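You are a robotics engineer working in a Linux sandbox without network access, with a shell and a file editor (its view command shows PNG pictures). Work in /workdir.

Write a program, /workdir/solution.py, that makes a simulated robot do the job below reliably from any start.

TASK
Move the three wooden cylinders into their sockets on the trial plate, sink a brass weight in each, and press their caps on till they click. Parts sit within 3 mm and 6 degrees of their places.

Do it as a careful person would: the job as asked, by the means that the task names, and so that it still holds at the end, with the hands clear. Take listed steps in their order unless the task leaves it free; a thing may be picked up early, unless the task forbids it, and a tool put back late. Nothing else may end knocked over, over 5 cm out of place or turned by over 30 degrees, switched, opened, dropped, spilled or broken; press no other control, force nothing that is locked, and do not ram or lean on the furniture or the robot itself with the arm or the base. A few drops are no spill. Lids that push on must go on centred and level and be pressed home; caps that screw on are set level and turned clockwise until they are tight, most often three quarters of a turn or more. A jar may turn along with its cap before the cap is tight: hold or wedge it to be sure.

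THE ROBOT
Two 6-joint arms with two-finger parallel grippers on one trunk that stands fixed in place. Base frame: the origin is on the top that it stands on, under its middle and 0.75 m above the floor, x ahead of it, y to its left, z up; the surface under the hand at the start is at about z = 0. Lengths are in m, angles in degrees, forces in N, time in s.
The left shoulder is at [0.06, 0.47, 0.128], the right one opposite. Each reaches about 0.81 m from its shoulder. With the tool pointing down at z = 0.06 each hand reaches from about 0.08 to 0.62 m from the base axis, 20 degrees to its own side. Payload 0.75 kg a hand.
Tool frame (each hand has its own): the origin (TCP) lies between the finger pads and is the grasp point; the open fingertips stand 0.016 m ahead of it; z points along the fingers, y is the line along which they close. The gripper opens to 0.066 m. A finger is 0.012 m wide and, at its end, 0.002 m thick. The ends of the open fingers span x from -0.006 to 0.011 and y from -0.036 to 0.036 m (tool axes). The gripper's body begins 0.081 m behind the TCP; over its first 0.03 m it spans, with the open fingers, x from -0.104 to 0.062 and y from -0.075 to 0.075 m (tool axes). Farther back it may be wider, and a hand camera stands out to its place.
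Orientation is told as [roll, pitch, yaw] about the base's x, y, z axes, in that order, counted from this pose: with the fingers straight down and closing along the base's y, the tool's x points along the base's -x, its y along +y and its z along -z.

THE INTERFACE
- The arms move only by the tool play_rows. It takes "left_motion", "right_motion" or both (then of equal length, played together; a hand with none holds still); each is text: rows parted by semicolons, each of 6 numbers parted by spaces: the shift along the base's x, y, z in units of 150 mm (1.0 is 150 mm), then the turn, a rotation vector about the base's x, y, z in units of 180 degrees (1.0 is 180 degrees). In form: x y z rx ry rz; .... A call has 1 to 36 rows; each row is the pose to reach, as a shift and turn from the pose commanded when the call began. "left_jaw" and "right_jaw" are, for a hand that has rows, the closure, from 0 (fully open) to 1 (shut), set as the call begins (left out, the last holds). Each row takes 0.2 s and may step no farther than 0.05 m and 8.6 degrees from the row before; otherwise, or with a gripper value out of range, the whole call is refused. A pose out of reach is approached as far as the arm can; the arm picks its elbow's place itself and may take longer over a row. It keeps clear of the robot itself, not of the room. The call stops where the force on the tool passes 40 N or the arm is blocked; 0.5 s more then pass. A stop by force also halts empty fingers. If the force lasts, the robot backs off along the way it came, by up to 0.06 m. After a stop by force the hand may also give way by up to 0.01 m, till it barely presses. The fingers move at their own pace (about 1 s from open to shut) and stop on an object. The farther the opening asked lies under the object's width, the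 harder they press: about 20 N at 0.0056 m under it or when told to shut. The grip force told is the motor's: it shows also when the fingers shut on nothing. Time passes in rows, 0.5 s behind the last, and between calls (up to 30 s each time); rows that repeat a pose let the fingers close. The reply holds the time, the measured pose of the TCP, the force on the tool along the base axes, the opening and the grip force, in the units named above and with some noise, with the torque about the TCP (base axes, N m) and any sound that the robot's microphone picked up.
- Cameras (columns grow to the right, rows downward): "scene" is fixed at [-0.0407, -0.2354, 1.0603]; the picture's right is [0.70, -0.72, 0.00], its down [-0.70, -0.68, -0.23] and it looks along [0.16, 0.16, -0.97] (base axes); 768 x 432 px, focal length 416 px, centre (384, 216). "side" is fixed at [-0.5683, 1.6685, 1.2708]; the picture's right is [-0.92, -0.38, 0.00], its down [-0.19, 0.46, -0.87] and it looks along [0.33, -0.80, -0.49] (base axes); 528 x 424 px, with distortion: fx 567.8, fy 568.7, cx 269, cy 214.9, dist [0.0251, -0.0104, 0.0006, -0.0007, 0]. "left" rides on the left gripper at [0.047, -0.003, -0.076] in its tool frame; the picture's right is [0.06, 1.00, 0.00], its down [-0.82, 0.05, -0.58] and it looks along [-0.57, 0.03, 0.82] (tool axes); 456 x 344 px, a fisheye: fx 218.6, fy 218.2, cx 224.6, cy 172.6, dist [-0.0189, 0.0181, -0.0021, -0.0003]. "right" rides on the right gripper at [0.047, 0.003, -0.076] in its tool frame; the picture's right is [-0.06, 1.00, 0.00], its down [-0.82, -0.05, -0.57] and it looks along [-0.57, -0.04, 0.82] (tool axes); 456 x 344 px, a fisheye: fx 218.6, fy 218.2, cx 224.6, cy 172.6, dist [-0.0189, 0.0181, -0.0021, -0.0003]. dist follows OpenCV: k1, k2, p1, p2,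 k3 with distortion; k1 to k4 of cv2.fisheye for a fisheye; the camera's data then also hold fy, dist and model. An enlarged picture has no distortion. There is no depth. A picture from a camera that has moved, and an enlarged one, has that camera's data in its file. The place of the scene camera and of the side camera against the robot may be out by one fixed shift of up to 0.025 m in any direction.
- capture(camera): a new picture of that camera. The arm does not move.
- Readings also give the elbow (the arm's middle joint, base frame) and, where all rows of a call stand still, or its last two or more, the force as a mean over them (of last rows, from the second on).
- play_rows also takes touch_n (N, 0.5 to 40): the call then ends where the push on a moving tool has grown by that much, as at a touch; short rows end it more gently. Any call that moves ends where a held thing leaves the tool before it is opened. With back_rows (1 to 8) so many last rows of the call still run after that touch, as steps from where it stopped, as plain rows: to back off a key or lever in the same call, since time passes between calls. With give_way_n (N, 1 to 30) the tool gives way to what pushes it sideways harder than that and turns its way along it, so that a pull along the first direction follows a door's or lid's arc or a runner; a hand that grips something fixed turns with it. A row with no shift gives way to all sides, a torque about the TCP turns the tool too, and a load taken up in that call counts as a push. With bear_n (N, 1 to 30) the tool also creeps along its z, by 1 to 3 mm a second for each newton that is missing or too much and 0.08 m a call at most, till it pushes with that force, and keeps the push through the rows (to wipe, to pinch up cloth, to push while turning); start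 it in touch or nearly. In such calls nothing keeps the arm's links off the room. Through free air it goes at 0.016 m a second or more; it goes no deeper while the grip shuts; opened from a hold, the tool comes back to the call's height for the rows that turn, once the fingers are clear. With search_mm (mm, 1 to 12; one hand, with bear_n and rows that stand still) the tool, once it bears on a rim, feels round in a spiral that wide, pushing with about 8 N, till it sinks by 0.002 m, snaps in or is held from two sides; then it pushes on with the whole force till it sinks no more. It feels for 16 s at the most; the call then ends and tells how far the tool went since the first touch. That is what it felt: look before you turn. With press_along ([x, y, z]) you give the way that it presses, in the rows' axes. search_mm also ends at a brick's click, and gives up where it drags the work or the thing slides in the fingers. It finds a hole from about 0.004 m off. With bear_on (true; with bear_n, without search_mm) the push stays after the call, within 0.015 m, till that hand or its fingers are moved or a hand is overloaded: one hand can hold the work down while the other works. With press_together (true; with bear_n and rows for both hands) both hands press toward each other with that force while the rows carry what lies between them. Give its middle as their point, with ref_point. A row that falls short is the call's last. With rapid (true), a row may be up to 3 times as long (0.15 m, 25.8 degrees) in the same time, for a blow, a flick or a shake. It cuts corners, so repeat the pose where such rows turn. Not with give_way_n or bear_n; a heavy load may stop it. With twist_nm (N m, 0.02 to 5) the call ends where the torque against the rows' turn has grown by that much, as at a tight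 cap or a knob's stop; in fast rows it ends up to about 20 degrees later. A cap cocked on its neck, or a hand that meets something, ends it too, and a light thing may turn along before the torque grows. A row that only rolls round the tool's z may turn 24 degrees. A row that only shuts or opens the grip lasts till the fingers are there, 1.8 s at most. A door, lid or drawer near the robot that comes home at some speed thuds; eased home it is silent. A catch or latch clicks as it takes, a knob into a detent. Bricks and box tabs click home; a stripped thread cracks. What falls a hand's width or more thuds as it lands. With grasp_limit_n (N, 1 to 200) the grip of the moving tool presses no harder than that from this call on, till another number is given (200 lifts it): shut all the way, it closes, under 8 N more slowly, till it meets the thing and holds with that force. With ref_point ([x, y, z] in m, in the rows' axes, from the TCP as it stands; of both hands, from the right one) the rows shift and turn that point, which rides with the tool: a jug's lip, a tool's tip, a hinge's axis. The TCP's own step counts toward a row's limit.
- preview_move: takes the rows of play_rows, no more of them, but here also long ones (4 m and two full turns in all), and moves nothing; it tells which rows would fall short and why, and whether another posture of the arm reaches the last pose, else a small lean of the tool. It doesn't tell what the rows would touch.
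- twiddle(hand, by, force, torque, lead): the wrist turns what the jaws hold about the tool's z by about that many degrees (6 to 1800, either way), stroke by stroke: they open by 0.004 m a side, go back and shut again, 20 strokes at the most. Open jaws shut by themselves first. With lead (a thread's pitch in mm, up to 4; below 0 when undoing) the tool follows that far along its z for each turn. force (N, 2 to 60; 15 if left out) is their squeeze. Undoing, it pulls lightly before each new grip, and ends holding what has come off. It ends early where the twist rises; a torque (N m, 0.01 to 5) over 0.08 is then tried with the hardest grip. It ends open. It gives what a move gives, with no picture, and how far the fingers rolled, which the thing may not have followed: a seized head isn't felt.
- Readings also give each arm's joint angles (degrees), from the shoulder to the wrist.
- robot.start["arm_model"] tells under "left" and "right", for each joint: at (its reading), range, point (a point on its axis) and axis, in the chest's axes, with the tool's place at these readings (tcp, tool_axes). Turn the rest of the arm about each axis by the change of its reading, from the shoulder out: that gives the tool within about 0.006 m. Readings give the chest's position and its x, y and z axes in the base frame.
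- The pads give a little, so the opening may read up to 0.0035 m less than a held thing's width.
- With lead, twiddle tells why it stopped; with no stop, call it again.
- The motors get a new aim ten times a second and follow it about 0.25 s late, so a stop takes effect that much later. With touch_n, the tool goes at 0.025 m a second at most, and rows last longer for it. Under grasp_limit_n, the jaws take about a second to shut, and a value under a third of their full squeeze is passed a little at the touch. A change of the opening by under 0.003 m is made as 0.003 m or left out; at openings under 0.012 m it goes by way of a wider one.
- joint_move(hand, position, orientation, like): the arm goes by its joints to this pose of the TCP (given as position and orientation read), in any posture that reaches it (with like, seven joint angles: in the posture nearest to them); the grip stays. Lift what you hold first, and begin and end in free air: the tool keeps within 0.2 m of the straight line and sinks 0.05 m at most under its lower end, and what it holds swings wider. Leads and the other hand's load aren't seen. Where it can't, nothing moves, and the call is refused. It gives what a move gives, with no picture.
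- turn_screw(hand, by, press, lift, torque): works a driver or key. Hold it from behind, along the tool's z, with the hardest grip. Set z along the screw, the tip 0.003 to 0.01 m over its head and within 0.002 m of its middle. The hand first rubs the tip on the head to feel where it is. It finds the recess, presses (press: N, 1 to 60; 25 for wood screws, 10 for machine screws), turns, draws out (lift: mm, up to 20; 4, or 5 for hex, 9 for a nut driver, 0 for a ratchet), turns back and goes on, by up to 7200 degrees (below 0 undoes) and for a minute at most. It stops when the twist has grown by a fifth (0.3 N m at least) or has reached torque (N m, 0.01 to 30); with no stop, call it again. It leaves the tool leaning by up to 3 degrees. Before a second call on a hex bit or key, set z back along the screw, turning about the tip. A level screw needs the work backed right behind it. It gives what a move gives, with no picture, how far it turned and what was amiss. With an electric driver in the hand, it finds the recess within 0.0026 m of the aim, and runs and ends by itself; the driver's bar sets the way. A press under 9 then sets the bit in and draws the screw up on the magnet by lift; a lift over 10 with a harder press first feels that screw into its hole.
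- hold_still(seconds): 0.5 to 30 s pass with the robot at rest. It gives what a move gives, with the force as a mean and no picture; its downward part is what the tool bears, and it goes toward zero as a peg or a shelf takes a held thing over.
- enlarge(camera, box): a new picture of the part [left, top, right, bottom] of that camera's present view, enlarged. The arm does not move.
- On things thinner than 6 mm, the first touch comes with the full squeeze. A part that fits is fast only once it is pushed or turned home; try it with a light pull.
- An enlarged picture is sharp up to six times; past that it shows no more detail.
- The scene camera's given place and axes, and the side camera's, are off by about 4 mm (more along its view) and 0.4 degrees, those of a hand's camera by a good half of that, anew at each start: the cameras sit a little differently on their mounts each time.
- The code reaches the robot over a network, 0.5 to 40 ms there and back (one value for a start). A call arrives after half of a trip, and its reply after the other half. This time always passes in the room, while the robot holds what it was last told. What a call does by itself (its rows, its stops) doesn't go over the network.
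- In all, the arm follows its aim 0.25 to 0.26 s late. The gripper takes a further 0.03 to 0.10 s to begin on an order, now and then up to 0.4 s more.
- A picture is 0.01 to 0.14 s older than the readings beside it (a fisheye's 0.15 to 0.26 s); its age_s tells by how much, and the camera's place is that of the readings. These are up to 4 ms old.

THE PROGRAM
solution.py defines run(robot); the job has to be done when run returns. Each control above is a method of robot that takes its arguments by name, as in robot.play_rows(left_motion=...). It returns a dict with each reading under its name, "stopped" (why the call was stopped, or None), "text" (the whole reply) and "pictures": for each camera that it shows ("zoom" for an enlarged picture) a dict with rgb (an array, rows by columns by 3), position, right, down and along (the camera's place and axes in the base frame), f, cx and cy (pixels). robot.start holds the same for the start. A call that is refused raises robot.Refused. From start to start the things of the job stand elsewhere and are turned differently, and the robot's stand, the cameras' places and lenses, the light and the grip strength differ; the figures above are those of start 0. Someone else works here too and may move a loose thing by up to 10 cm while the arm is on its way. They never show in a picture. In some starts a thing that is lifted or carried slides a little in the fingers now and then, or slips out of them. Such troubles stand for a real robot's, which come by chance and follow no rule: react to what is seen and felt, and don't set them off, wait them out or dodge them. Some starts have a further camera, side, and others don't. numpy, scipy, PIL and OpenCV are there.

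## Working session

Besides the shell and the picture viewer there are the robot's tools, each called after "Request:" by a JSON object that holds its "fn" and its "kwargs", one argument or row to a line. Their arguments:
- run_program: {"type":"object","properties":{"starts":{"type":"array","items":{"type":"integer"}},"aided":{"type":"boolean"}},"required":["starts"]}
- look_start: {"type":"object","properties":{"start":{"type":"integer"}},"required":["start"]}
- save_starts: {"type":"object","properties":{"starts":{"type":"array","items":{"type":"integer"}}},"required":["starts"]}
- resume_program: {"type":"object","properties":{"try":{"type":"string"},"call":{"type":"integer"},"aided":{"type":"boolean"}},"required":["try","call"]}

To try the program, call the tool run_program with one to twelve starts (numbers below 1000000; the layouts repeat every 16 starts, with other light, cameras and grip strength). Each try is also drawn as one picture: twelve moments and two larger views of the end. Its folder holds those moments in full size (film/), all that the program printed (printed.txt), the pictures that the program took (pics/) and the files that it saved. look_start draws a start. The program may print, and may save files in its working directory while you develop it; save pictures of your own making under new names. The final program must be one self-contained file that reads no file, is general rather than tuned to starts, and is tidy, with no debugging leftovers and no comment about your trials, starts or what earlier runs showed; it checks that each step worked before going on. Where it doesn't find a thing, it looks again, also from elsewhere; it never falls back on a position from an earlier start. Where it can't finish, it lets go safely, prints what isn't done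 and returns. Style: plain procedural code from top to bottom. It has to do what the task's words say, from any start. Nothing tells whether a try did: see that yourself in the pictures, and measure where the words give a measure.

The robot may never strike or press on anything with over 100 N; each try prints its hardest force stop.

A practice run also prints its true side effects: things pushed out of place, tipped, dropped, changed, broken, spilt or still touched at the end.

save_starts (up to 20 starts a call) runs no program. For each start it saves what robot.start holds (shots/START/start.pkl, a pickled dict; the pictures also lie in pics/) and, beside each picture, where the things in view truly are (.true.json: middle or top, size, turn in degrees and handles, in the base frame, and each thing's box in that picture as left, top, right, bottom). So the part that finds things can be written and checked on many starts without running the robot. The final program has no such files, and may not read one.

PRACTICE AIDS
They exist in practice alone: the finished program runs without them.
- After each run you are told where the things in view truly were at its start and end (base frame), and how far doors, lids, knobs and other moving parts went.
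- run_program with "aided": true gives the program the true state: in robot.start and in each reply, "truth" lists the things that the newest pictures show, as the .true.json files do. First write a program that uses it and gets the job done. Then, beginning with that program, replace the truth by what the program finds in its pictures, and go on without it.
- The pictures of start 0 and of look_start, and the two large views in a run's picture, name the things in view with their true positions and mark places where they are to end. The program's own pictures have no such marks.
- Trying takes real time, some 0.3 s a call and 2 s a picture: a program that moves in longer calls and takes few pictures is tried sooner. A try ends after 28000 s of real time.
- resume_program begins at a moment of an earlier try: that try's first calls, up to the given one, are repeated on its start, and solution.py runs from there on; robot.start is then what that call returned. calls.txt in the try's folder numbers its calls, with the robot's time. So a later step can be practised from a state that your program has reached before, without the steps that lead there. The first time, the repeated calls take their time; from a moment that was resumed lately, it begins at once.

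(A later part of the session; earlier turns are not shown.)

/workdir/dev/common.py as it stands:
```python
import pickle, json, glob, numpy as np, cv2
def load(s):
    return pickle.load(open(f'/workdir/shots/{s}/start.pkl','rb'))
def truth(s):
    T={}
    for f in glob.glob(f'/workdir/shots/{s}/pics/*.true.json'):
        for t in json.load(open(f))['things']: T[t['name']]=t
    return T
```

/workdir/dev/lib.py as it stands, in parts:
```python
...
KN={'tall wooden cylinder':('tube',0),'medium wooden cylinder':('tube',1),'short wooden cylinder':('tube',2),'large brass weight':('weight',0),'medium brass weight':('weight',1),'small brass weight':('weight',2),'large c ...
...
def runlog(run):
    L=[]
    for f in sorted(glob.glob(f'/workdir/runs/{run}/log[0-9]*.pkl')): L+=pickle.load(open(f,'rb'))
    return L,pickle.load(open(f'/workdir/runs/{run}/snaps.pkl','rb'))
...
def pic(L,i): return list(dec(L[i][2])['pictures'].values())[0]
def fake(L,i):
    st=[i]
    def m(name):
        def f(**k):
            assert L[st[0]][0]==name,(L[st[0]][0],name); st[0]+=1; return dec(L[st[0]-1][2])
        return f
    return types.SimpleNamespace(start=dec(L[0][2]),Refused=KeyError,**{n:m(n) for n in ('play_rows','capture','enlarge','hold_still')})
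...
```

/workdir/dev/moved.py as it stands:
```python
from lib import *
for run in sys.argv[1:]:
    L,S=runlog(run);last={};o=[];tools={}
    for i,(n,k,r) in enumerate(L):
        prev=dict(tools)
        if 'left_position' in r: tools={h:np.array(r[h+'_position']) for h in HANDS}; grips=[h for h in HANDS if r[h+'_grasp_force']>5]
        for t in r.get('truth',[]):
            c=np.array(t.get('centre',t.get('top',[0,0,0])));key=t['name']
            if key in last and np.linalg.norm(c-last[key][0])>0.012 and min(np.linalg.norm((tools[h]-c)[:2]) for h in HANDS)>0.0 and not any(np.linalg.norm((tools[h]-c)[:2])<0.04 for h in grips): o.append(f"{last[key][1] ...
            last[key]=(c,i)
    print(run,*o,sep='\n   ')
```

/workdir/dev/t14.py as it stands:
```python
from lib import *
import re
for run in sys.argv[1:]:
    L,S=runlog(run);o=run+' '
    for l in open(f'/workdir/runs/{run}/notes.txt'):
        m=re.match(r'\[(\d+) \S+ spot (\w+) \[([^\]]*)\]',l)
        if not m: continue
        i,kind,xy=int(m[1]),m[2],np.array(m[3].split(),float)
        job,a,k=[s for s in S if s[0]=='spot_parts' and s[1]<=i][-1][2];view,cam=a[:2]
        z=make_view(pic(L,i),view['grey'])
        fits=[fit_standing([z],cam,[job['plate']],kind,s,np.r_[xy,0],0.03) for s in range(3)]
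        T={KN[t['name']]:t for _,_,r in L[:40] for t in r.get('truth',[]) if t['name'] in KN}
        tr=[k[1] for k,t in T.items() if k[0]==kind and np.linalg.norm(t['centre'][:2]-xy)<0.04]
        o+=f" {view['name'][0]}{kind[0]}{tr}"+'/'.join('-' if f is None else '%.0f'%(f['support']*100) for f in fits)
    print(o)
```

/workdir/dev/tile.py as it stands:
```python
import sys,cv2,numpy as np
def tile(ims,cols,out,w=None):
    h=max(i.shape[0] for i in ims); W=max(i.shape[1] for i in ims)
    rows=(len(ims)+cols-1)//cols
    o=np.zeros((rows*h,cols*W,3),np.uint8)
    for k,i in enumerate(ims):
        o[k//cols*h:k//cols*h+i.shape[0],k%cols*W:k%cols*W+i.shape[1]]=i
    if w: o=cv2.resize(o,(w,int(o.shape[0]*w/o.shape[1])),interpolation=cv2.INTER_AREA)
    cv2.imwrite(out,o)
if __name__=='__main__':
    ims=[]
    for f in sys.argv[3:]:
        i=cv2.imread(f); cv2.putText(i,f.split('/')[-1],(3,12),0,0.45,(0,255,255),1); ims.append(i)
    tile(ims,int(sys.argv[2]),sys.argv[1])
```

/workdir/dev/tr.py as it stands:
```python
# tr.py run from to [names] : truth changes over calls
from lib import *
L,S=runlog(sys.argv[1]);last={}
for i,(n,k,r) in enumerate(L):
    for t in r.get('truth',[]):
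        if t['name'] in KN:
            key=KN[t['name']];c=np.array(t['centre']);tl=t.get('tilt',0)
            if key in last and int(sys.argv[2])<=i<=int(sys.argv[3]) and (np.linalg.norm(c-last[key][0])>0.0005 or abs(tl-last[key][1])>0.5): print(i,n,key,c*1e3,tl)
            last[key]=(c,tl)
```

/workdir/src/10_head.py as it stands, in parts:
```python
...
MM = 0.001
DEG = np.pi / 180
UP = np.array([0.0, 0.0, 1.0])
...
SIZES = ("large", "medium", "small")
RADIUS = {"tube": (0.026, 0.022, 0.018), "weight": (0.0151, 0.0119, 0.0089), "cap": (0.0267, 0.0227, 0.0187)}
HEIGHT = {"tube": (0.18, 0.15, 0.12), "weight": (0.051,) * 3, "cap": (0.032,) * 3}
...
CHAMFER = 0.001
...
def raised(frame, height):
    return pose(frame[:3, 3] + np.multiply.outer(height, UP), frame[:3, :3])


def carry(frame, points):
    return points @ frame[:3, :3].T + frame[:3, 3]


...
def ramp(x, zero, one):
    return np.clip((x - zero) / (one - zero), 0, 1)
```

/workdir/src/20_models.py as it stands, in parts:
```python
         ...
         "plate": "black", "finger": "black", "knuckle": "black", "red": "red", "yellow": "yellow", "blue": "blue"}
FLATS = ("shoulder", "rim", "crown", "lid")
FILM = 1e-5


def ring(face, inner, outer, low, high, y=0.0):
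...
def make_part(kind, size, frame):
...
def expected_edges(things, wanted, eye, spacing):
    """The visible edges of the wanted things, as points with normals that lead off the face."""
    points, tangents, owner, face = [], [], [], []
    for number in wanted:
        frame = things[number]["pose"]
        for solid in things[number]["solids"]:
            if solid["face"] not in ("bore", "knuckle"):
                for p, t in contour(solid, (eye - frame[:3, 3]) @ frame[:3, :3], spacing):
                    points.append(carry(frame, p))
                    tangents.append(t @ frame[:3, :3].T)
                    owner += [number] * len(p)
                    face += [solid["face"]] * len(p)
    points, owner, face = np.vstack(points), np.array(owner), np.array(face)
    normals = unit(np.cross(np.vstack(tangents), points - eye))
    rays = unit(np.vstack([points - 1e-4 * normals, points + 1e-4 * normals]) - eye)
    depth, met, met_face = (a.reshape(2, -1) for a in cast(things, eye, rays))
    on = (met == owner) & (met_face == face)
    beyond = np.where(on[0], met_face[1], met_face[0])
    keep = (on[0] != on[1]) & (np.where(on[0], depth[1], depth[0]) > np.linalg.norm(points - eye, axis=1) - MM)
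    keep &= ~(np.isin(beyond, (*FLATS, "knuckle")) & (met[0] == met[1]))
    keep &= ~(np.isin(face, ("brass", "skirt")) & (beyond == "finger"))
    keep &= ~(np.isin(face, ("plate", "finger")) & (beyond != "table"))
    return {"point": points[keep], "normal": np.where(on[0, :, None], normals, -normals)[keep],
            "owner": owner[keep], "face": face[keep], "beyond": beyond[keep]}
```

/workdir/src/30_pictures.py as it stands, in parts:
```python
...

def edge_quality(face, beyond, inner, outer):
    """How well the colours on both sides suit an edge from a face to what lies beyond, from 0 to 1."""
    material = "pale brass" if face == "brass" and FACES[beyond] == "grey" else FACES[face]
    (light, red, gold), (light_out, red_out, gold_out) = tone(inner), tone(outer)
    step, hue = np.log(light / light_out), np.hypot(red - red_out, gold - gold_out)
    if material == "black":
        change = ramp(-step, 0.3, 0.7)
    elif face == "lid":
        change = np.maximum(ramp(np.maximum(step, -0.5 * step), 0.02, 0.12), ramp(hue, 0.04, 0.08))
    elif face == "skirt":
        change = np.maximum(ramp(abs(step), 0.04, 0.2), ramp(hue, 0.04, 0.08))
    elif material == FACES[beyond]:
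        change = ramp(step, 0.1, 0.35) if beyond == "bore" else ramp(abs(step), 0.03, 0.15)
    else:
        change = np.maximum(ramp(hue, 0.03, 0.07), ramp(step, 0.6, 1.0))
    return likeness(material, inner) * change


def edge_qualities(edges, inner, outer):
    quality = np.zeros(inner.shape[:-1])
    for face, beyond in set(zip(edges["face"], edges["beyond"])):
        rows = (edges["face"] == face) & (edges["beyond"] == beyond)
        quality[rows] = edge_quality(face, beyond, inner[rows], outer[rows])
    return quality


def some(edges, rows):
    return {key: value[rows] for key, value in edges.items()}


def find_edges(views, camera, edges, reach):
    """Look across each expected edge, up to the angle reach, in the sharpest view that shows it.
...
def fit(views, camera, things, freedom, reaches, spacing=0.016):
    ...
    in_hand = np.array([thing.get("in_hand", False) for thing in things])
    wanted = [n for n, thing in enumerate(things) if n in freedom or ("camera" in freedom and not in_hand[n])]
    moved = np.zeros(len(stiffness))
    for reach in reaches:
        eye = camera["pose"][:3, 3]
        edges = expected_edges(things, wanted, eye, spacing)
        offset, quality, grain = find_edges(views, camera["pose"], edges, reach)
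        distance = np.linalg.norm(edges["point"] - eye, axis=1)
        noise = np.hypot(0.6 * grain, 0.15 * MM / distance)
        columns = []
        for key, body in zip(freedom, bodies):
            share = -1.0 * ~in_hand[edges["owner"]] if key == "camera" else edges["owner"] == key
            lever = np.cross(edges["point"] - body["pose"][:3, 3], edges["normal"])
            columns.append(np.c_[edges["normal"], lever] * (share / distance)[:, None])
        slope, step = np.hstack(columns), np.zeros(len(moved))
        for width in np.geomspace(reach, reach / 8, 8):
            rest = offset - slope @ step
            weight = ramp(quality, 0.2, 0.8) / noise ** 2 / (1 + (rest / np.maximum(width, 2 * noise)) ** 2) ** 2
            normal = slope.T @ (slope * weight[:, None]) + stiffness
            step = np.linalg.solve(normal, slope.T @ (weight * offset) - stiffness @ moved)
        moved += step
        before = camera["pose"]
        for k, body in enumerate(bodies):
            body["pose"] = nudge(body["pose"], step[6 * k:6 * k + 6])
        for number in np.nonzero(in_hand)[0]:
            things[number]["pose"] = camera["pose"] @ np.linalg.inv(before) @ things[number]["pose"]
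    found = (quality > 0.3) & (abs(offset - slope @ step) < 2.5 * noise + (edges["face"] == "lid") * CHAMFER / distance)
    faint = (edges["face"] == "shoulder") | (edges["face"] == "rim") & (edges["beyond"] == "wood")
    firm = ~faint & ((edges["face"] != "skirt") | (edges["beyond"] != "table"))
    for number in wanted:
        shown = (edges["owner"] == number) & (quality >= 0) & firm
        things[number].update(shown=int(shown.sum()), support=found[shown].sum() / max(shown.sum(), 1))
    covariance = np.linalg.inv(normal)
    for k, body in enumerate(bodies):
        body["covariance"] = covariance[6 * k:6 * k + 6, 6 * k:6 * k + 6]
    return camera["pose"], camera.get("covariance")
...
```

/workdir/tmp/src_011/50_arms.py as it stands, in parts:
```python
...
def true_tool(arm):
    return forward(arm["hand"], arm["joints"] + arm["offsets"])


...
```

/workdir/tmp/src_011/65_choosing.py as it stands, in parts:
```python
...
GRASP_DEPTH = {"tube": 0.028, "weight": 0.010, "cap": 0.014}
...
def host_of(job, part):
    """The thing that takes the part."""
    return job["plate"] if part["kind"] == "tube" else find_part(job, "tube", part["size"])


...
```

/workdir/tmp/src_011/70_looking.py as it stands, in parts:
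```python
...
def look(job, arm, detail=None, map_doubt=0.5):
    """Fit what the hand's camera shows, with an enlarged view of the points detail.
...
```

View /workdir/tmp/o.png

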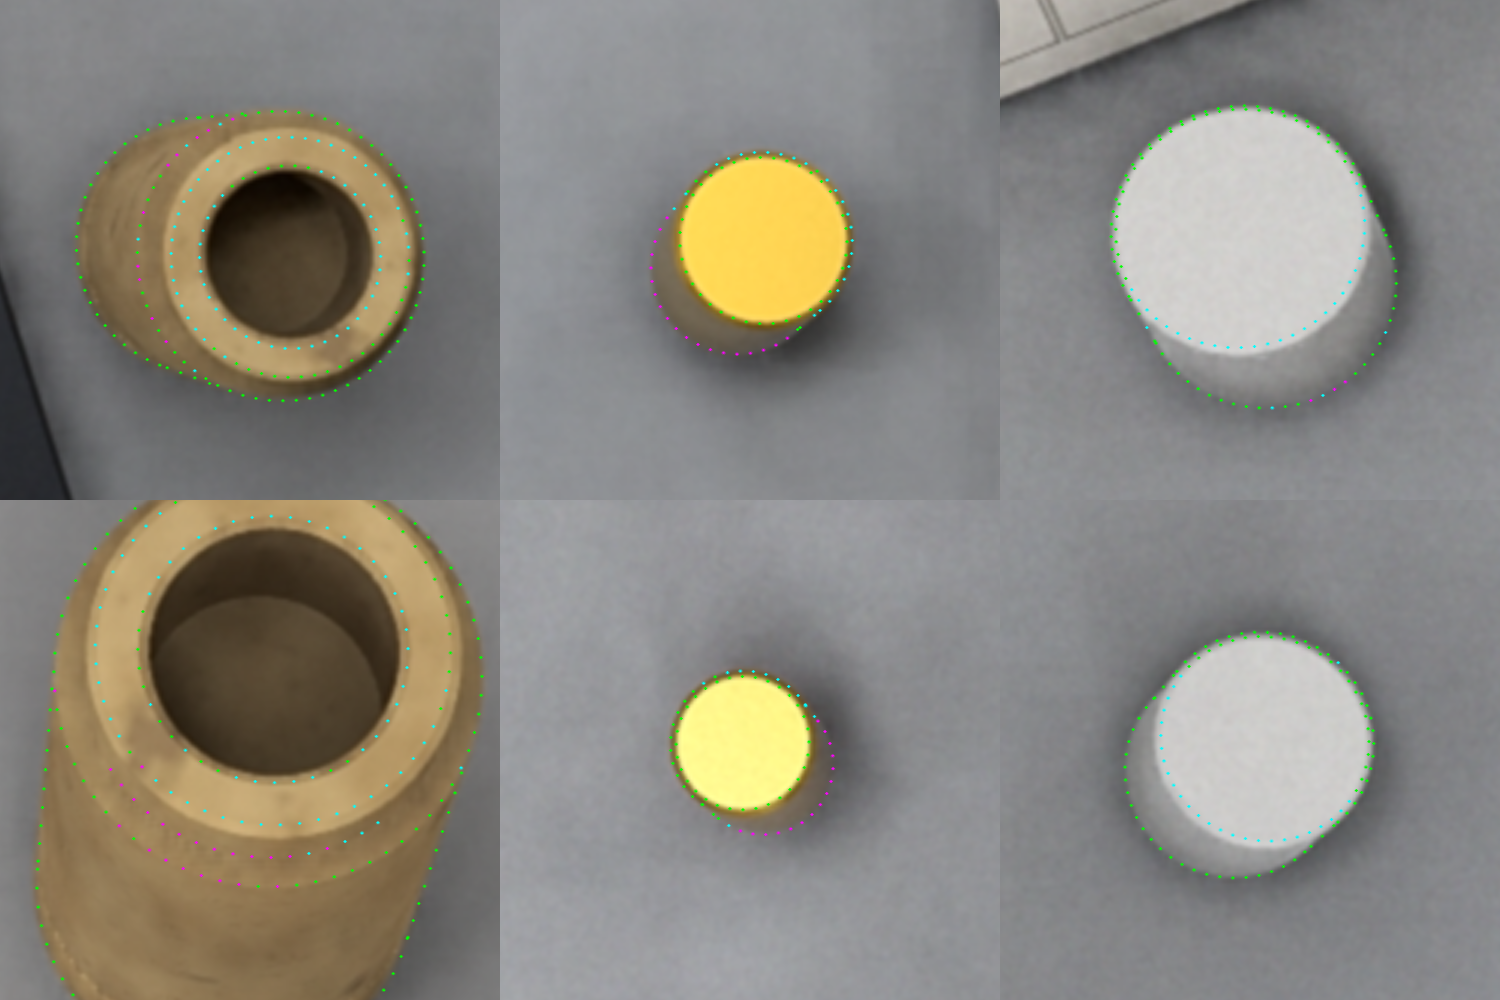

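```bash
cd /workdir && python - <<'E'
p='src/30_pictures.py';s=open(p).read()
s=s.replace('''    found = (quality > 0.3) & (abs(offset - slope @ step) < 2.5 * noise + (edges["face"] == "lid") * CHAMFER / distance)
''','''    found = (quality > 0.3) & (abs(offset - slope @ step) < np.maximum(2.5 * noise, 1.25 * CHAMFER / distance))
''')
open(p,'w').write(s)
E
cd dev; python t14.py 011_start7 011_start15 011_start3 011_start5
cat > replay.py <<'E'
# replay looks in chain with present code, compare with truth
from lib import *
import lib
lib.note=lambda t:None
def nl(job,arm,views,camera,things,reach,tool): lib.LAST=(views,camera,things)
lib.note_look=nl
def remake(t):
    if 'radius' in t:
        n=make_part(t['kind'],t['size'],t['pose']);t.update(solids=n['solids'],radius=n['radius'])
def gs(p,G): return f"{(carry(G,(p['height']-GRASP_DEPTH[p['kind']])*UP)*1e3).round(1)} {(np.arcsin(G[:2,2])/DEG).round(1)}"
kinds=sys.argv[1].split(',')
for run in sys.argv[2:]:
    L,S=runlog(run);grip=None;prev=None;cnt=0
    for s in S:
        if s[0]!='look':continue
        job,a,k=s[2];arm=a[0];job['robot']=fake(L,s[1])
        for t in job['parts']:
            remake(t)
            if t['kind']=='weight' and t.get('placed') and run.startswith('011'): t['pose']=raised(t['pose'],0.0143)
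        p=arm['held']
        if not p or p['kind'] not in kinds: grip=None;continue
        if grip is None: print(f"{run[9:]} {p['kind'][0]}{p['size']} pre {gs(p,arm['grip'])}");cnt=0
        else: arm['grip']=grip
        cnt+=1
        if cnt>3: continue
        look(job,*a,**k);grip=arm['grip']
        T={KN[t['name']]:t for _,_,r in L[s[1]-1:s[1]+1] for t in r.get('truth',[]) if t['name'] in KN}
        key=p['kind'],p['size'];o=f"     {s[1]}{'z' if len(lib.LAST[0])>1 else ' '} {p['seen']['support']:.2f} {gs(p,grip)} lean {np.arccos(p['seen']['pose'][2,2])/DEG:.1f}/{T[key]['tilt']}"
        h=host_of(job,p)
        if cnt>1 and p['kind']!='tube':
            e=carry(p['seen']['pose'],UP*p['height']/2)-carry(h['seen']['pose'],UP*h['height']/2)-(np.array(T[key]['centre'])-T['tube',p['size']]['centre'])
            y=true_tool(arm)[:3,1];o+=f" err {np.array([e@np.cross(y,-UP),e@y,e[2]])*1e3} host {h['seen']['support']:.2f} tilt {T['tube',p['size']]['tilt']}"
        print(' '.join(o.split()))
E
python replay.py weight,cap 011_start12 011_start5
```

```text
011_start7  st[1]21/89/23 st[0]91/36/34 st[2]-/23/88 sw[1]17/76/53 sw[0]81/43/43 sw[2]-/31/87 sw[]-/22/30 sw[]-/-/- sw[]-/-/- sc[0]93/41/43 sc[2]39/74/81 sc[1]78/76/46 lw[2]-/49/96 lw[0]93/34/38 lw[]-/50/47 lw[2]-/50/96 sw[0]-/34/45 sw[2]-/29/81 sw[]-/-/- sw[]-/-/- rw[0]94/57/49 rw[2]-/35/86 sw[]-/-/- sw[]-/-/-
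011_start15  st[1]21/82/30 st[0]90/31/34 st[2]-/20/99 sw[1]33/85/39 sw[0]76/47/42 sw[2]-/36/84 sw[]-/27/31 sw[]-/-/23 sw[]-/-/- sc[2]30/65/78 sc[0]85/37/38 sc[1]56/100/32 lw[0]89/41/33
011_start3  st[0]89/34/30 st[1]33/87/33 st[]-/25/89 sw[1]37/93/44 sw[1, 2]-/40/92 sw[0]99/38/33 sc[2]39/58/97 sc[0]94/38/32 sc[1]41/100/41
011_start5  st[0]92/39/29 st[1]15/92/29 st[]-/18/89 sw[2]28/38/98 sw[1, 2]33/87/31 sw[0]87/41/45 sc[0]89/44/43 sc[2]37/46/78 sc[1]70/89/43
12 w2 pre [ 2.4 -0.1  5.8] [-9.9  0. ]
204 0.96 [ 2.7 -0.1 4.5] [-10.1 -0.1] lean 0.3/0
206 0.85 [ 2.7 -0.1 4.5] [-10.2 -0.2] lean 2.1/3 err [ 0.46 -1.09 0.12] host 0.94 tilt 0
210z 0.74 [ 2.5 -0.1 4.7] [-10.3 -0.2] lean 5.5/6 err [-0.75 0.01 0.05] host 0.96 tilt 0
12 w1 pre [ 2.5 -0.5  5.7] [-20.2   0.4]
248 1.00 [ 2.3 -0. 4.3] [-20.1 0.2] lean 0.9/1
250 0.89 [ 2.3 -0. 4.4] [-20.3 0.2] lean 6.7/7 err [ 0.35 -1.54 1.19] host 0.90 tilt 0
255z 0.73 [ 2.2 -0.1 4.5] [-20.5 0.2] lean 6.2/7 err [ 0.2 -0.14 -1.1 ] host 0.97 tilt 0
12 w0 pre [3.1 0.1 5.7] [-5.1 -0.8]
295 0.98 [ 4.5 -0.1 1.8] [-2.4 -0.3] lean 1.3/1
297 0.80 [ 4.2 -0.2 2.2] [-1.7 -0.9] lean 7.7/4 err [0.95 1.88 2.29] host 1.00 tilt 0
304z 0.73 [ 4.5 -0.2 1.9] [-2.7 -0.9] lean 6.3/4 err [ 1.26 -0.22 1.02] host 1.00 tilt 0
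12 c2 pre [ 3.  -0.6  7.1] [-5.   0.9]
349 0.97 [3. 0. 5.] [-2.7 1.1] lean 1.7/1
351 0.82 [2.4 0.1 5.2] [-5.3 1.2] lean 0.8/1 err [-1.27 -2.73 0.96] host 0.96 tilt 0
354z 0.84 [2.2 0.1 5.5] [-5.4 1.2] lean 1.2/1 err [-1.47 -0.05 -0.83] host 1.00 tilt 0
12 c1 pre [ 3.2 -0.6  7.5] [-20.4   0. ]
405 0.80 [2.1 0. 6.5] [-21. -0.2] lean 0.8/0
407 0.75 [2.2 0. 6.5] [-21. -0.2] lean 1.1/1 err [-0.12 2.57 1.38] host 0.95 tilt 0
411z 0.82 [2.1 0.1 6.6] [-21. -0.2] lean 1.9/2 err [-1.04 0.62 0.02] host 0.98 tilt 0
12 c0 pre [ 5.  -0.3  7. ] [-30.5  -0.7]
471 0.87 [ 4.4 -0. 6. ] [-30.1 -0.2] lean 0.7/1
473 0.67 [4.4 0. 6.1] [-30.2 -0.3] lean 2.6/2 err [-0.8 -2.54 1.35] host 0.95 tilt 0
477z 0.88 [4.4 0.1 6. ] [-30.2 -0.3] lean 1.5/1 err [-0.77 -0.25 -0.57] host 1.00 tilt 0
5 w2 pre [3.5 0.4 6.8] [-10.6   0.2]
208 0.92 [ 3.9 -0. 5. ] [-10.2 -0.1] lean 1.1/1
210 0.86 [ 3.8 -0. 5.5] [-10.8 -0.1] lean 4.5/4 err [ 1.34 -3.94 1.41] host 0.91 tilt 0
214z 0.66 [ 3.5 -0. 6. ] [-11. -0.2] lean 4.1/5 err [-0.15 -0.39 -0.38] host 0.98 tilt 0
5 w1 pre [ 3.1 -0.5  6.2] [-9.9  0.4]
258 0.97 [4.7 0. 2.4] [-6.8 0.2] lean 2.5/0
260 0.73 [4.7 0.1 2.3] [-6.9 -1.5] lean 6.6/3 err [ 4.62 -0.78 3.78] host 0.97 tilt 0
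264z 0.69 [5. 0. 2.1] [-7. 0.] lean 8.1/5 err [ 1.05 -0.41 1.88] host 0.97 tilt 0
5 w0 pre [2.8 0.4 5.5] [-15.3  -0.4]
311 0.96 [ 4.2 -0. 2.8] [-12.4 -0.1] lean 2.2/1
313 0.78 [ 4.3 -0.2 2.8] [-12.7 0.3] lean 6.5/4 err [4.79 1.92 2.56] host 0.99 tilt 0
318z 0.76 [ 4.3 -0.2 2.7] [-12.7 -0.4] lean 8.6/6 err [ 1.88 -0.85 0.61] host 1.00 tilt 0
5 c2 pre [ 2.5 -0.6  6.5] [-9.9 -0.3]
351 0.82 [ 1.8 -0.1 5. ] [-10.2 0.2] lean 1.2/0
353 0.89 [ 2. -0. 4.9] [-10.7 -0.2] lean 1.6/1 err [-0.82 -1.65 1.8 ] host 0.97 tilt 0
356z 0.90 [1.8 0. 4.9] [-10.6 -0.2] lean 0.9/1 err [-0.69 0.73 -0.92] host 1.00 tilt 0
5 c1 pre [4.  0.3 7.5] [-31.3  -0.2]
407 0.68 [2.9 0.1 5.8] [-30.3 -0.1] lean 0.7/0
409 0.89 [3.1 0.1 5.8] [-30.7 -0.2] lean 3.4/3 err [ 0.07 -2.47 1.9 ] host 0.96 tilt 0
413z 1.00 [3. 0.1 6. ] [-30.8 -0.2] lean 1.2/1 err [-0.08 0.53 -0.59] host 0.98 tilt 0
5 c0 pre [ 2.6 -0.2  7.1] [-25.2  -1.3]
466 0.96 [2.4 0.3 5.7] [-24.2 -0.2] lean 1.7/0
468 0.83 [ 2.2 -0. 5.3] [-26.1 -1.2] lean 0.3/1 err [ 0.36 -3.23 1.48] host 0.94 tilt 0
472z 0.97 [ 2.2 -0. 5.2] [-26.2 -1.1] lean 0.5/1 err [-1.63 0.5 -0.05] host 0.95 tilt 1
```

```bash
cd /workdir && python - <<'E'
p='src/20_models.py';s=open(p).read()
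a=s.index('    return {"point": points[keep]')
s=s[:a]+'''    edges = {"point": points, "normal": np.where(on[0, :, None], normals, -normals), "owner": owner, "face": face,
             "beyond": beyond, "shaded": np.linalg.norm(points - eye, axis=1) < SHADE_OF_GRIPPER}
    return some(edges, keep)


def some(edges, rows):
    return {key: value[rows] for key, value in edges.items()}


'''
s=s.replace('FILM = 1e-5\n','FILM = 1e-5\nSHADE_OF_GRIPPER = 0.17\n')
open(p,'w').write(s)
p='src/30_pictures.py';s=open(p).read()
s=s.replace('''def some(edges, rows):
    return {key: value[rows] for key, value in edges.items()}


''','')
s=s.replace('def edge_quality(face, beyond, inner, outer):','def edge_quality(face, beyond, inner, outer, shaded=False):')
s=s.replace('ramp(np.maximum(step, -0.5 * step), 0.02, 0.12)','ramp(abs(step) if shaded else step, 0.02, 0.12)')
s=s.replace('''    for face, beyond in set(zip(edges["face"], edges["beyond"])):
        rows = (edges["face"] == face) & (edges["beyond"] == beyond)
        quality[rows] = edge_quality(face, beyond, inner[rows], outer[rows])''','''    for face, beyond, shaded in set(zip(edges["face"], edges["beyond"], edges["shaded"])):
        rows = (edges["face"] == face) & (edges["beyond"] == beyond) & (edges["shaded"] == shaded)
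        quality[rows] = edge_quality(face, beyond, inner[rows], outer[rows], shaded)''')
s=s.replace('''        noise = np.hypot(0.6 * grain, 0.15 * MM / distance)
''','''        axes = np.array([thing["pose"][:3, 2] for thing in things])[edges["owner"]]
        chamfer_in_view = np.isin(edges["face"], CHAMFERED) * np.maximum(-(axes * edges["normal"]).sum(1), 0)
        noise = np.hypot(0.6 * grain, (0.15 * MM + 1.5 * CHAMFER * chamfer_in_view) / distance)
''')
s=s.replace('np.maximum(2.5 * noise, 1.25 * CHAMFER / distance))','np.maximum(1.5 * grain, leeway))')
s=s.replace('    found = (quality','    leeway = CHAMFER * (1.25 + chamfer_in_view) / distance\n    found = (quality')
open(p,'w').write(s)
p='src/20_models.py';s=open(p).read()
s=s.replace('FLATS = ("shoulder", "rim", "crown", "lid")','CHAMFERED = ("rim", "crown", "lid")').replace('(*FLATS, "knuckle")','(*CHAMFERED, "shoulder", "knuckle")')
open(p,'w').write(s)
E
cd dev; python t14.py 011_start7 011_start15 011_start3 | sed -E 's/ [slr]w\[\]\S+//g'; python replay.py weight,cap 011_start12 011_start5 | grep -E "pre|z "
```

```text
011_start7  st[1]24/96/42 st[0]97/38/36 st[2]-/23/95 sw[1]18/76/50 sw[0]84/43/43 sw[2]-/29/89 sc[0]96/43/24 sc[2]26/59/100 sc[1]65/100/32 lw[2]-/49/100 lw[0]93/34/38 lw[2]-/50/100 sw[0]-/36/45 sw[2]-/31/89 rw[0]96/56/48 rw[2]-/33/92
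011_start15  st[1]18/82/32 st[0]98/28/31 st[2]-/24/100 sw[1]35/95/39 sw[0]76/47/45 sw[2]-/36/91 sc[2]30/52/100 sc[0]96/39/35 sc[1]61/100/32 lw[0]93/26/31
011_start3  st[0]95/35/30 st[1]32/94/33 st[]-/25/97 sw[1]38/99/44 sw[1, 2]-/46/96 sw[0]97/38/35 sc[2]41/51/100 sc[0]98/31/43 sc[1]39/100/41
12 w2 pre [ 2.4 -0.1  5.8] [-9.9  0. ]
210z 0.73 [ 2.5 -0.1 4.8] [-10.4 -0.3] lean 5.4/6 err [-0.79 -0.02 -0.04] host 0.95 tilt 0
12 w1 pre [ 2.5 -0.5  5.7] [-20.2   0.4]
255z 0.73 [ 2.3 -0.1 4.5] [-20.5 0.2] lean 6.3/7 err [ 0.26 -0.14 -1.1 ] host 0.97 tilt 0
12 w0 pre [3.1 0.1 5.7] [-5.1 -0.8]
304z 0.73 [ 2.5 -0.1 3.8] [-5.3 -0.1] lean 3.8/4 err [-0.28 -0.27 -0.58] host 0.99 tilt 0
12 c2 pre [ 3.  -0.6  7.1] [-5.   0.9]
354z 0.88 [2.2 0.1 5.5] [-5.4 1.2] lean 1.2/1 err [-1.47 -0.05 -0.83] host 1.00 tilt 0
12 c1 pre [ 3.2 -0.6  7.5] [-20.4   0. ]
411z 0.85 [2. 0.1 6.6] [-21.3 -0.2] lean 2.1/2 err [-1.06 0.62 0.04] host 0.98 tilt 0
12 c0 pre [ 5.  -0.3  7. ] [-30.5  -0.7]
477z 0.91 [4.3 0.1 6. ] [-30.5 -0.3] lean 1.3/1 err [-0.75 -0.25 -0.52] host 1.00 tilt 0
5 w2 pre [3.5 0.4 6.8] [-10.6   0.2]
214z 0.63 [3.7 0. 5.8] [-10.8 -0.4] lean 4.3/5 err [ 0.08 -0.32 -0.12] host 0.98 tilt 0
5 w1 pre [ 3.1 -0.5  6.2] [-9.9  0.4]
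264z 0.64 [2.5 0. 5. ] [-10.1 0.1] lean 5.0/5 err [-1.28 -0.45 -0.4 ] host 0.97 tilt 0
5 w0 pre [2.8 0.4 5.5] [-15.3  -0.4]
318z 0.77 [2.4 0. 4.5] [-15.6 -0.1] lean 5.7/6 err [ 0.24 -0.67 -0.47] host 1.00 tilt 0
5 c2 pre [ 2.5 -0.6  6.5] [-9.9 -0.3]
356z 0.93 [1.8 0. 4.9] [-10.6 -0.2] lean 1.0/1 err [-0.61 0.74 -0.84] host 1.00 tilt 0
5 c1 pre [4.  0.3 7.5] [-31.3  -0.2]
413z 1.00 [3. 0.1 6. ] [-30.8 -0.3] lean 1.2/1 err [-0.07 0.51 -0.59] host 0.98 tilt 0
5 c0 pre [ 2.6 -0.2  7.1] [-25.2  -1.3]
472z 0.97 [ 2.2 -0. 5.2] [-26.3 -1.1] lean 0.4/1 err [-1.62 0.51 -0.01] host 0.95 tilt 1
```

```bash
cd /workdir && sed -i 's/"cap": (0.0267, 0.0227, 0.0187)/"cap": (0.0265, 0.0225, 0.0185)/' src/10_head.py && cd dev && python replay.py cap 011_start12 011_start5 011_start15 011_start3| grep -E "pre|z " | paste - - | sed 's/\t/ /'; python replay.py weight,tube 011_start15 011_start3| grep -E "pre|z " | paste - -
```

```text
12 c2 pre [ 3.  -0.6  7.1] [-5.   0.9] 354z 0.88 [2.6 0.2 4.8] [-5.2 1.2] lean 1.0/1 err [-0.99 -0.01 -0.2 ] host 1.00 tilt 0
12 c1 pre [ 3.2 -0.6  7.5] [-20.4   0. ] 411z 0.85 [2.4 0.1 6. ] [-21.3 -0.2] lean 2.2/2 err [-0.61 0.6 0.4 ] host 0.98 tilt 0
12 c0 pre [ 5.  -0.3  7. ] [-30.5  -0.7] 477z 0.93 [4.6 0.1 5.5] [-30.6 -0.2] lean 1.1/1 err [-0.29 -0.26 -0.28] host 1.00 tilt 0
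5 c2 pre [ 2.5 -0.6  6.5] [-9.9 -0.3] 356z 0.92 [2.2 0. 4.3] [-10.4 -0.3] lean 1.2/1 err [-0.09 0.76 -0.31] host 1.00 tilt 0
5 c1 pre [4.  0.3 7.5] [-31.3  -0.2] 413z 1.00 [3.3 0.1 5.5] [-31. -0.3] lean 1.1/1 err [ 0.41 0.54 -0.32] host 0.98 tilt 0
5 c0 pre [ 2.6 -0.2  7.1] [-25.2  -1.3] 472z 0.97 [ 2.4 -0. 4.8] [-26.3 -1.1] lean 0.4/1 err [-1.21 0.52 0.24] host 0.93 tilt 1
15 c2 pre [2.7 0.2 4.5] [-10.1  -0.1] 396z 0.93 [ 1.9 -0.2 -1. ] [-15.5 -1.3] lean 2.5/3 err [ 0.4 -0.77 0.32] host 0.97 tilt 0
15 c1 pre [3.9 0.3 8.6] [-10.6  -0.3] 464z 0.98 [2.7 0.1 6. ] [-10.5 -0.5] lean 0.9/1 err [0.81 0.43 0.08] host 0.97 tilt 0
15 c0 pre [ 2.8 -0.3  8.1] [-20.3   0.3] 521z 1.00 [-0.2 -0. 3.4] [-39.6 -0.5] lean 16.4/18 err [ 1.95 -5.89 -0.5 ] host 1.00 tilt 4
3 c2 pre [ 3.4 -0.1  6.1] [-10.6  -0.4] 410z 0.34 [ 1.9 -0.2 2.4] [-10. -1.] lean 6.5/34 err [ 2.06 -2.24 -3.22] host 0.67 tilt 4
3 c1 pre [ 3.1 -0.   7.4] [-20.4   0.4] 546z 0.91 [3.7 0.1 5.2] [-22. 0.1] lean 2.0/2 err [-0.93 -0.57 -0.2 ] host 0.96 tilt 0
3 c0 pre [ 3.1 -0.1  8.7] [-10.2  -0.4] 3 c0 pre [ 2.5 -0.4  6.7] [-9.6 -0.2]
636z 0.84 [3.8 0.1 6.2] [-10.1 -0.3] lean 0.7/1 err [ 0.56 -0.36 -0.26] host 1.00 tilt 0 
15 t2 pre [3.1 0.7 7.7] [-30.6   0.2]	48z 0.89 [2.7 0.3 5.6] [-31.3 1.2] lean 0.2/0
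15 t1 pre [ 2.3 -0.6  5.4] [-10.1   0.2]	134z 0.90 [ 3.3 -0. 8.2] [-10.3 0.1] lean 0.3/0
15 t0 pre [ 2.5 -0.4  6.4] [-20.1  -0.2]	191z 0.91 [ 2.3 -0.1 5. ] [-20.1 -0.7] lean 0.5/0
15 w2 pre [ 2.7 -0.6  5.8] [-10.1   0.1]	249z 0.72 [ 2.8 -0. 5.3] [-10.9 -0.2] lean 5.9/6 err [-0.53 -0.1 -0.94] host 0.98 tilt 0
15 w1 pre [2.4 0.1 3.9] [0.4 0.7]	303z 0.70 [2. 0. 5.3] [-7.8 0.3] lean 3.7/4 err [-0.31 0.09 0.04] host 0.91 tilt 0
15 w0 pre [2.6 0.5 6. ] [-10.4   0.1]	351z 0.73 [2.7 0.2 4.4] [-10.6 0.1] lean 5.0/5 err [ 0.14 0.04 -0.12] host 0.97 tilt 0
3 t2 pre [3.2 0.5 5.6] [-10.5   0.2]	3 t2 pre [3.2 0.6 6.2] [-10.1  -0.2]
79z 0.87 [ 2.1 -0.2 3.5] [-9.9 -1. ] lean 0.9/1	3 t1 pre [3.  0.4 7.5] [-9.7 -0. ]
126z 0.88 [ 3.2 -0. 4.7] [-10.2 0.2] lean 0.5/0	3 t0 pre [3.1 0.  8. ] [-10.    0.1]
3 t0 pre [2.9 0.6 5.7] [-10.    0.6]	223z 0.80 [2.5 0.1 3.2] [-10. 0.6] lean 0.2/0
3 w2 pre [3.2 0.4 5.7] [-5.  -0.2]	261z 0.71 [3. 0.2 5.3] [-5.7 -1.7] lean 4.3/4 err [-0.53 1.43 -0.21] host 0.94 tilt 0
3 w1 pre [2.7 0.2 6.5] [-14.9   0. ]	305z 0.74 [ 2.2 -0. 5. ] [-15.3 0.4] lean 5.4/6 err [-0.1 0. -0.9] host 0.93 tilt 0
3 w0 pre [ 3.1 -0.1  6.4] [-10.6   0.2]	359z 0.75 [2.6 0.1 4.8] [-10.6 -0. ] lean 4.5/5 err [ 0.3 -0.97 -0.29] host 0.99 tilt 0
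```

```bash
cd /workdir; for r in 011_start12 011_start5 011_start15; do echo $r; grep -hE "lower|seated off|push (4|8|12|16):|snap|==" runs/$r/notes.txt | sed -E 's/ +/ /g; s/^\[([0-9]+) [0-9]+s\]/\1/' | awk '/small cap/{f=1} /large cap/&&r~/15/{f=0} f' r=$r | cut -c1-120; done
```

```text
011_start12
333 == small cap right tilt 5 merit 28 spot None
366 lower True [-0.7 -0.7 -5. ] lead [-0.02 0.75 -0.01 -0.09 0.05 -0.05]
369 seated off [-0.1 -0.6 -0.5]
370 push 4: [-0.4 0.2 0.2] F [5.0, 6.9, 7.1] lead [ 0.26 0.71 0.41 -0.52 0.42 0.49]
371 push 8: [-0.7 -1.1 -0.2] F [-0.5, 0.4, 8.7] lead [ 0.17 1.46 0.71 -0.32 0.19 0.37]
372 TEXT heard: snap
372 push 12: [-0.6 0.1 -1.5] F [2.2, 1.4, 15.5] lead [ 0.09 2.19 0.85 -0.31 0.44 0.41]
373 push 16: [-0.1 0.2 -1.8] F [-0.2, 0.7, 21.4] lead [ 0.08 2.93 1.17 -0.36 0.56 0.37]
385 == medium cap left tilt 20 merit 28 spot None
429 lower True [ 0.2 1.2 -5. ] lead [-0.05 1. -0.53 0.33 0.24 -0.45]
432 seated off [-0.8 1.4 -1.8]
433 TEXT heard: snap
433 push 4: [-0.4 0. 0.3] F [-2.4, 7.2, 8.4] lead [-0.25 2.23 0.2 0.27 0.91 -0.65]
434 push 8: [ 0.1 -1.2 0.1] F [-1.2, 4.0, 14.5] lead [-0.26 3.15 0.62 0.51 1.4 -0.69]
435 push 12: [ 0.3 -1.4 -0.1] F [-1.1, 2.9, 21.2] lead [-0.26 4.08 1.11 0.65 1.9 -0.57]
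436 push 16: [ 0.4 -1.3 -0.2] F [-0.4, 1.5, 27.7] lead [-0.2 5.1 1.48 0.63 2.52 -0.34]
448 == large cap left tilt 30 merit 26 spot None
489 lower True [ 0.5 -0.2 -6.8] lead [ 0.04 0.7 -0.1 -0.28 0.28 0.23]
492 seated off [ 0.4 0.1 -2.5]
493 push 4: [-0.1 -0. 1.8] F [1.7, -3.8, 6.6] lead [0.02 0.8 0.59 0.01 0.52 0.42]
494 TEXT heard: snap | stops so far: 1, the hardest at 40 N
494 push 8: [0.1 0.5 0.9] F [2.9, -5.1, 12.8] lead [-0.01 1.68 0.81 -0.02 0.97 0.35]
495 push 12: [0.3 0.2 0.8] F [0.6, -1.3, 17.3] lead [-0.02 2.49 1.25 -0.12 1.25 0.35]
496 push 16: [0.4 0. 0.7] F [-3.5, 5.1, 18.3] lead [-0.08 3.3 1.73 -0.06 1.52 0.17]
011_start5
336 == small cap right tilt 10 merit 30 spot None
369 lower True [-0.3 0.6 -5.9] lead [-0.08 0.52 0.16 0.2 -0.29 0.11]
372 seated off [-0.8 -0.9 -1.3]
373 push 4: [-0.6 -0.5 0.5] F [3.0, 2.6, 5.9] lead [ 0.03 0.48 0.72 0.01 -0.14 0.2 ]
374 TEXT heard: snap
374 push 8: [-1.4 0.5 -0.6] F [4.4, 2.8, 11.3] lead [-0.15 1.14 0.91 -0.01 0.1 0.1 ]
375 push 12: [-1.4 0.5 -0.6] F [-1.2, -2.5, 14.0] lead [-0.13 1.84 1.29 -0.45 0.07 0.23]
376 push 16: [-0.7 0.7 -1. ] F [0.4, -0.4, 21.2] lead [-0.42 2.49 1.64 -0.12 0.26 -0.26]
388 == medium cap right tilt 30 merit 19 spot None
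433 lower True [-0.2 -0.6 -6.3] lead [ 0.17 0.55 0.15 -0.32 -0.12 0.1 ]
436 seated off [-0.8 -0.9 -2.3]
437 push 4: [0.7 0.5 1.6] F [4.8, 3.6, 7.6] lead [ 0.35 0.53 1.06 -0.22 0.52 0.36]
438 TEXT heard: snap
438 push 8: [-0.2 -0.9 0.6] F [0.0, 0.1, 9.9] lead [ 0.4 1.41 1.39 -0.27 0.68 0.36]
439 push 12: [-0.2 0.1 0.5] F [0.9, -0.3, 15.9] lead [ 0.3 2.19 1.83 -0.02 0.93 0.25]
440 push 16: [0. 0.3 0.3] F [2.1, 1.4, 23.1] lead [0.28 2.97 2.32 0.02 1.18 0.08]
452 == large cap right tilt 25 merit 27 spot None
487 lower True [-1.1 -1. -7.3] lead [-0.06 1.17 -0.59 -0.04 0.12 -0.08]
490 seated off [-0.4 0.3 -1.5]
491 push 4: [ 0.1 -0.5 0.7] F [3.8, 10.0, 8.9] lead [-0.2 0.97 0.32 0.16 0.62 -0.43]
492 TEXT heard: snap
492 push 8: [-0.4 -0.1 -0.3] F [2.8, 5.3, 12.4] lead [-0.19 2.05 0.37 0.06 1.22 -0.44]
493 push 12: [-0.3 0.1 -0.4] F [0.0, 2.0, 17.6] lead [-0.19 2.99 0.88 -0.02 1.37 -0.43]
494 push 16: [-0.2 0.5 -0.5] F [-1.3, -1.9, 22.6] lead [-0.18 3.97 1.28 -0.16 1.74 -0.3 ]
011_start15
373 == small cap right tilt 10 merit 29 spot None
420 lower True [-0.2 2. -7.6] lead [-0.04 0.51 0.35 0.57 0.03 -0.44]
423 seated off [-0.4 -1. -1.7]
424 push 4: [1. 0.6 0.9] F [0.4, 6.9, 7.9] lead [-0.31 0.34 0.82 0.53 0.67 -0.44]
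425 TEXT heard: snap
425 push 8: [-0.1 -1.1 -0.3] F [0.6, 2.6, 11.2] lead [-0.26 1.01 1. 0.44 0.82 -0.32]
426 push 12: [ 0.2 -0.9 -0.4] F [0.0, 2.5, 17.1] lead [-0.18 1.57 1.44 0.38 0.65 -0.38]
427 push 16: [ 0.3 -0.5 -3.7] F [0.0, 3.5, 17.9] lead [-0.11 1.75 1.65 0.37 0.95 -0.25]
439 == medium cap left tilt 10 merit 30 spot None
475 lower True [-0.5 -0.4 -7.1] lead [ 0.02 0.25 0.18 0.09 -0.53 -0.08]
478 seated off [ 0.3 2.1 -0. ]
479 push 4: [-0.3 -1.2 -0.5] F [0.4, -10.3, 9.8] lead [0.31 0.58 1.13 0.09 0.28 0.1 ]
480 TEXT heard: snap
480 push 8: [ 0.4 0.8 -1.3] F [-0.1, 0.9, 10.4] lead [0.3 1.51 1.32 0.01 0.37 0.05]
481 push 12: [ 0.2 1. -1.4] F [-0.3, 6.8, 16.3] lead [0.26 2.33 1.76 0.01 0.12 0. ]
482 push 16: [ 0.3 0.2 -1.6] F [-0.3, 6.0, 22.2] lead [ 0.26 3.12 2.21 -0.06 0.05 -0.01]
```

```bash
cd /workdir/dev && python - <<'E'
from lib import *
L,S=runlog('011_start6')
o=pic(L,349)['rgb'][:,:,::-1];o=cv2.resize(o,None,fx=2,fy=2,interpolation=cv2.INTER_CUBIC)
cv2.imwrite('/workdir/tmp/o.png',o)
print([t for t in L[349][2]['truth'] if 'medium brass' in t['name']],[t for t in L[345][2]['truth'] if 'medium brass' in t['name']])
E
```

```text
[{'name': 'medium brass weight', 'centre': [0.181, -0.334, 0.012], 'size': [0.024, 0.024, 0.051], 'yaw': -143.0, 'tilt': 90, 'foot_top_z': [-0.002, 0.026]}] [{'name': 'medium brass weight', 'centre': [0.181, -0.334, 0.012], 'size': [0.024, 0.024, 0.051], 'yaw': -143.0, 'tilt': 90, 'foot_top_z': [-0.002, 0.026]}]
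```

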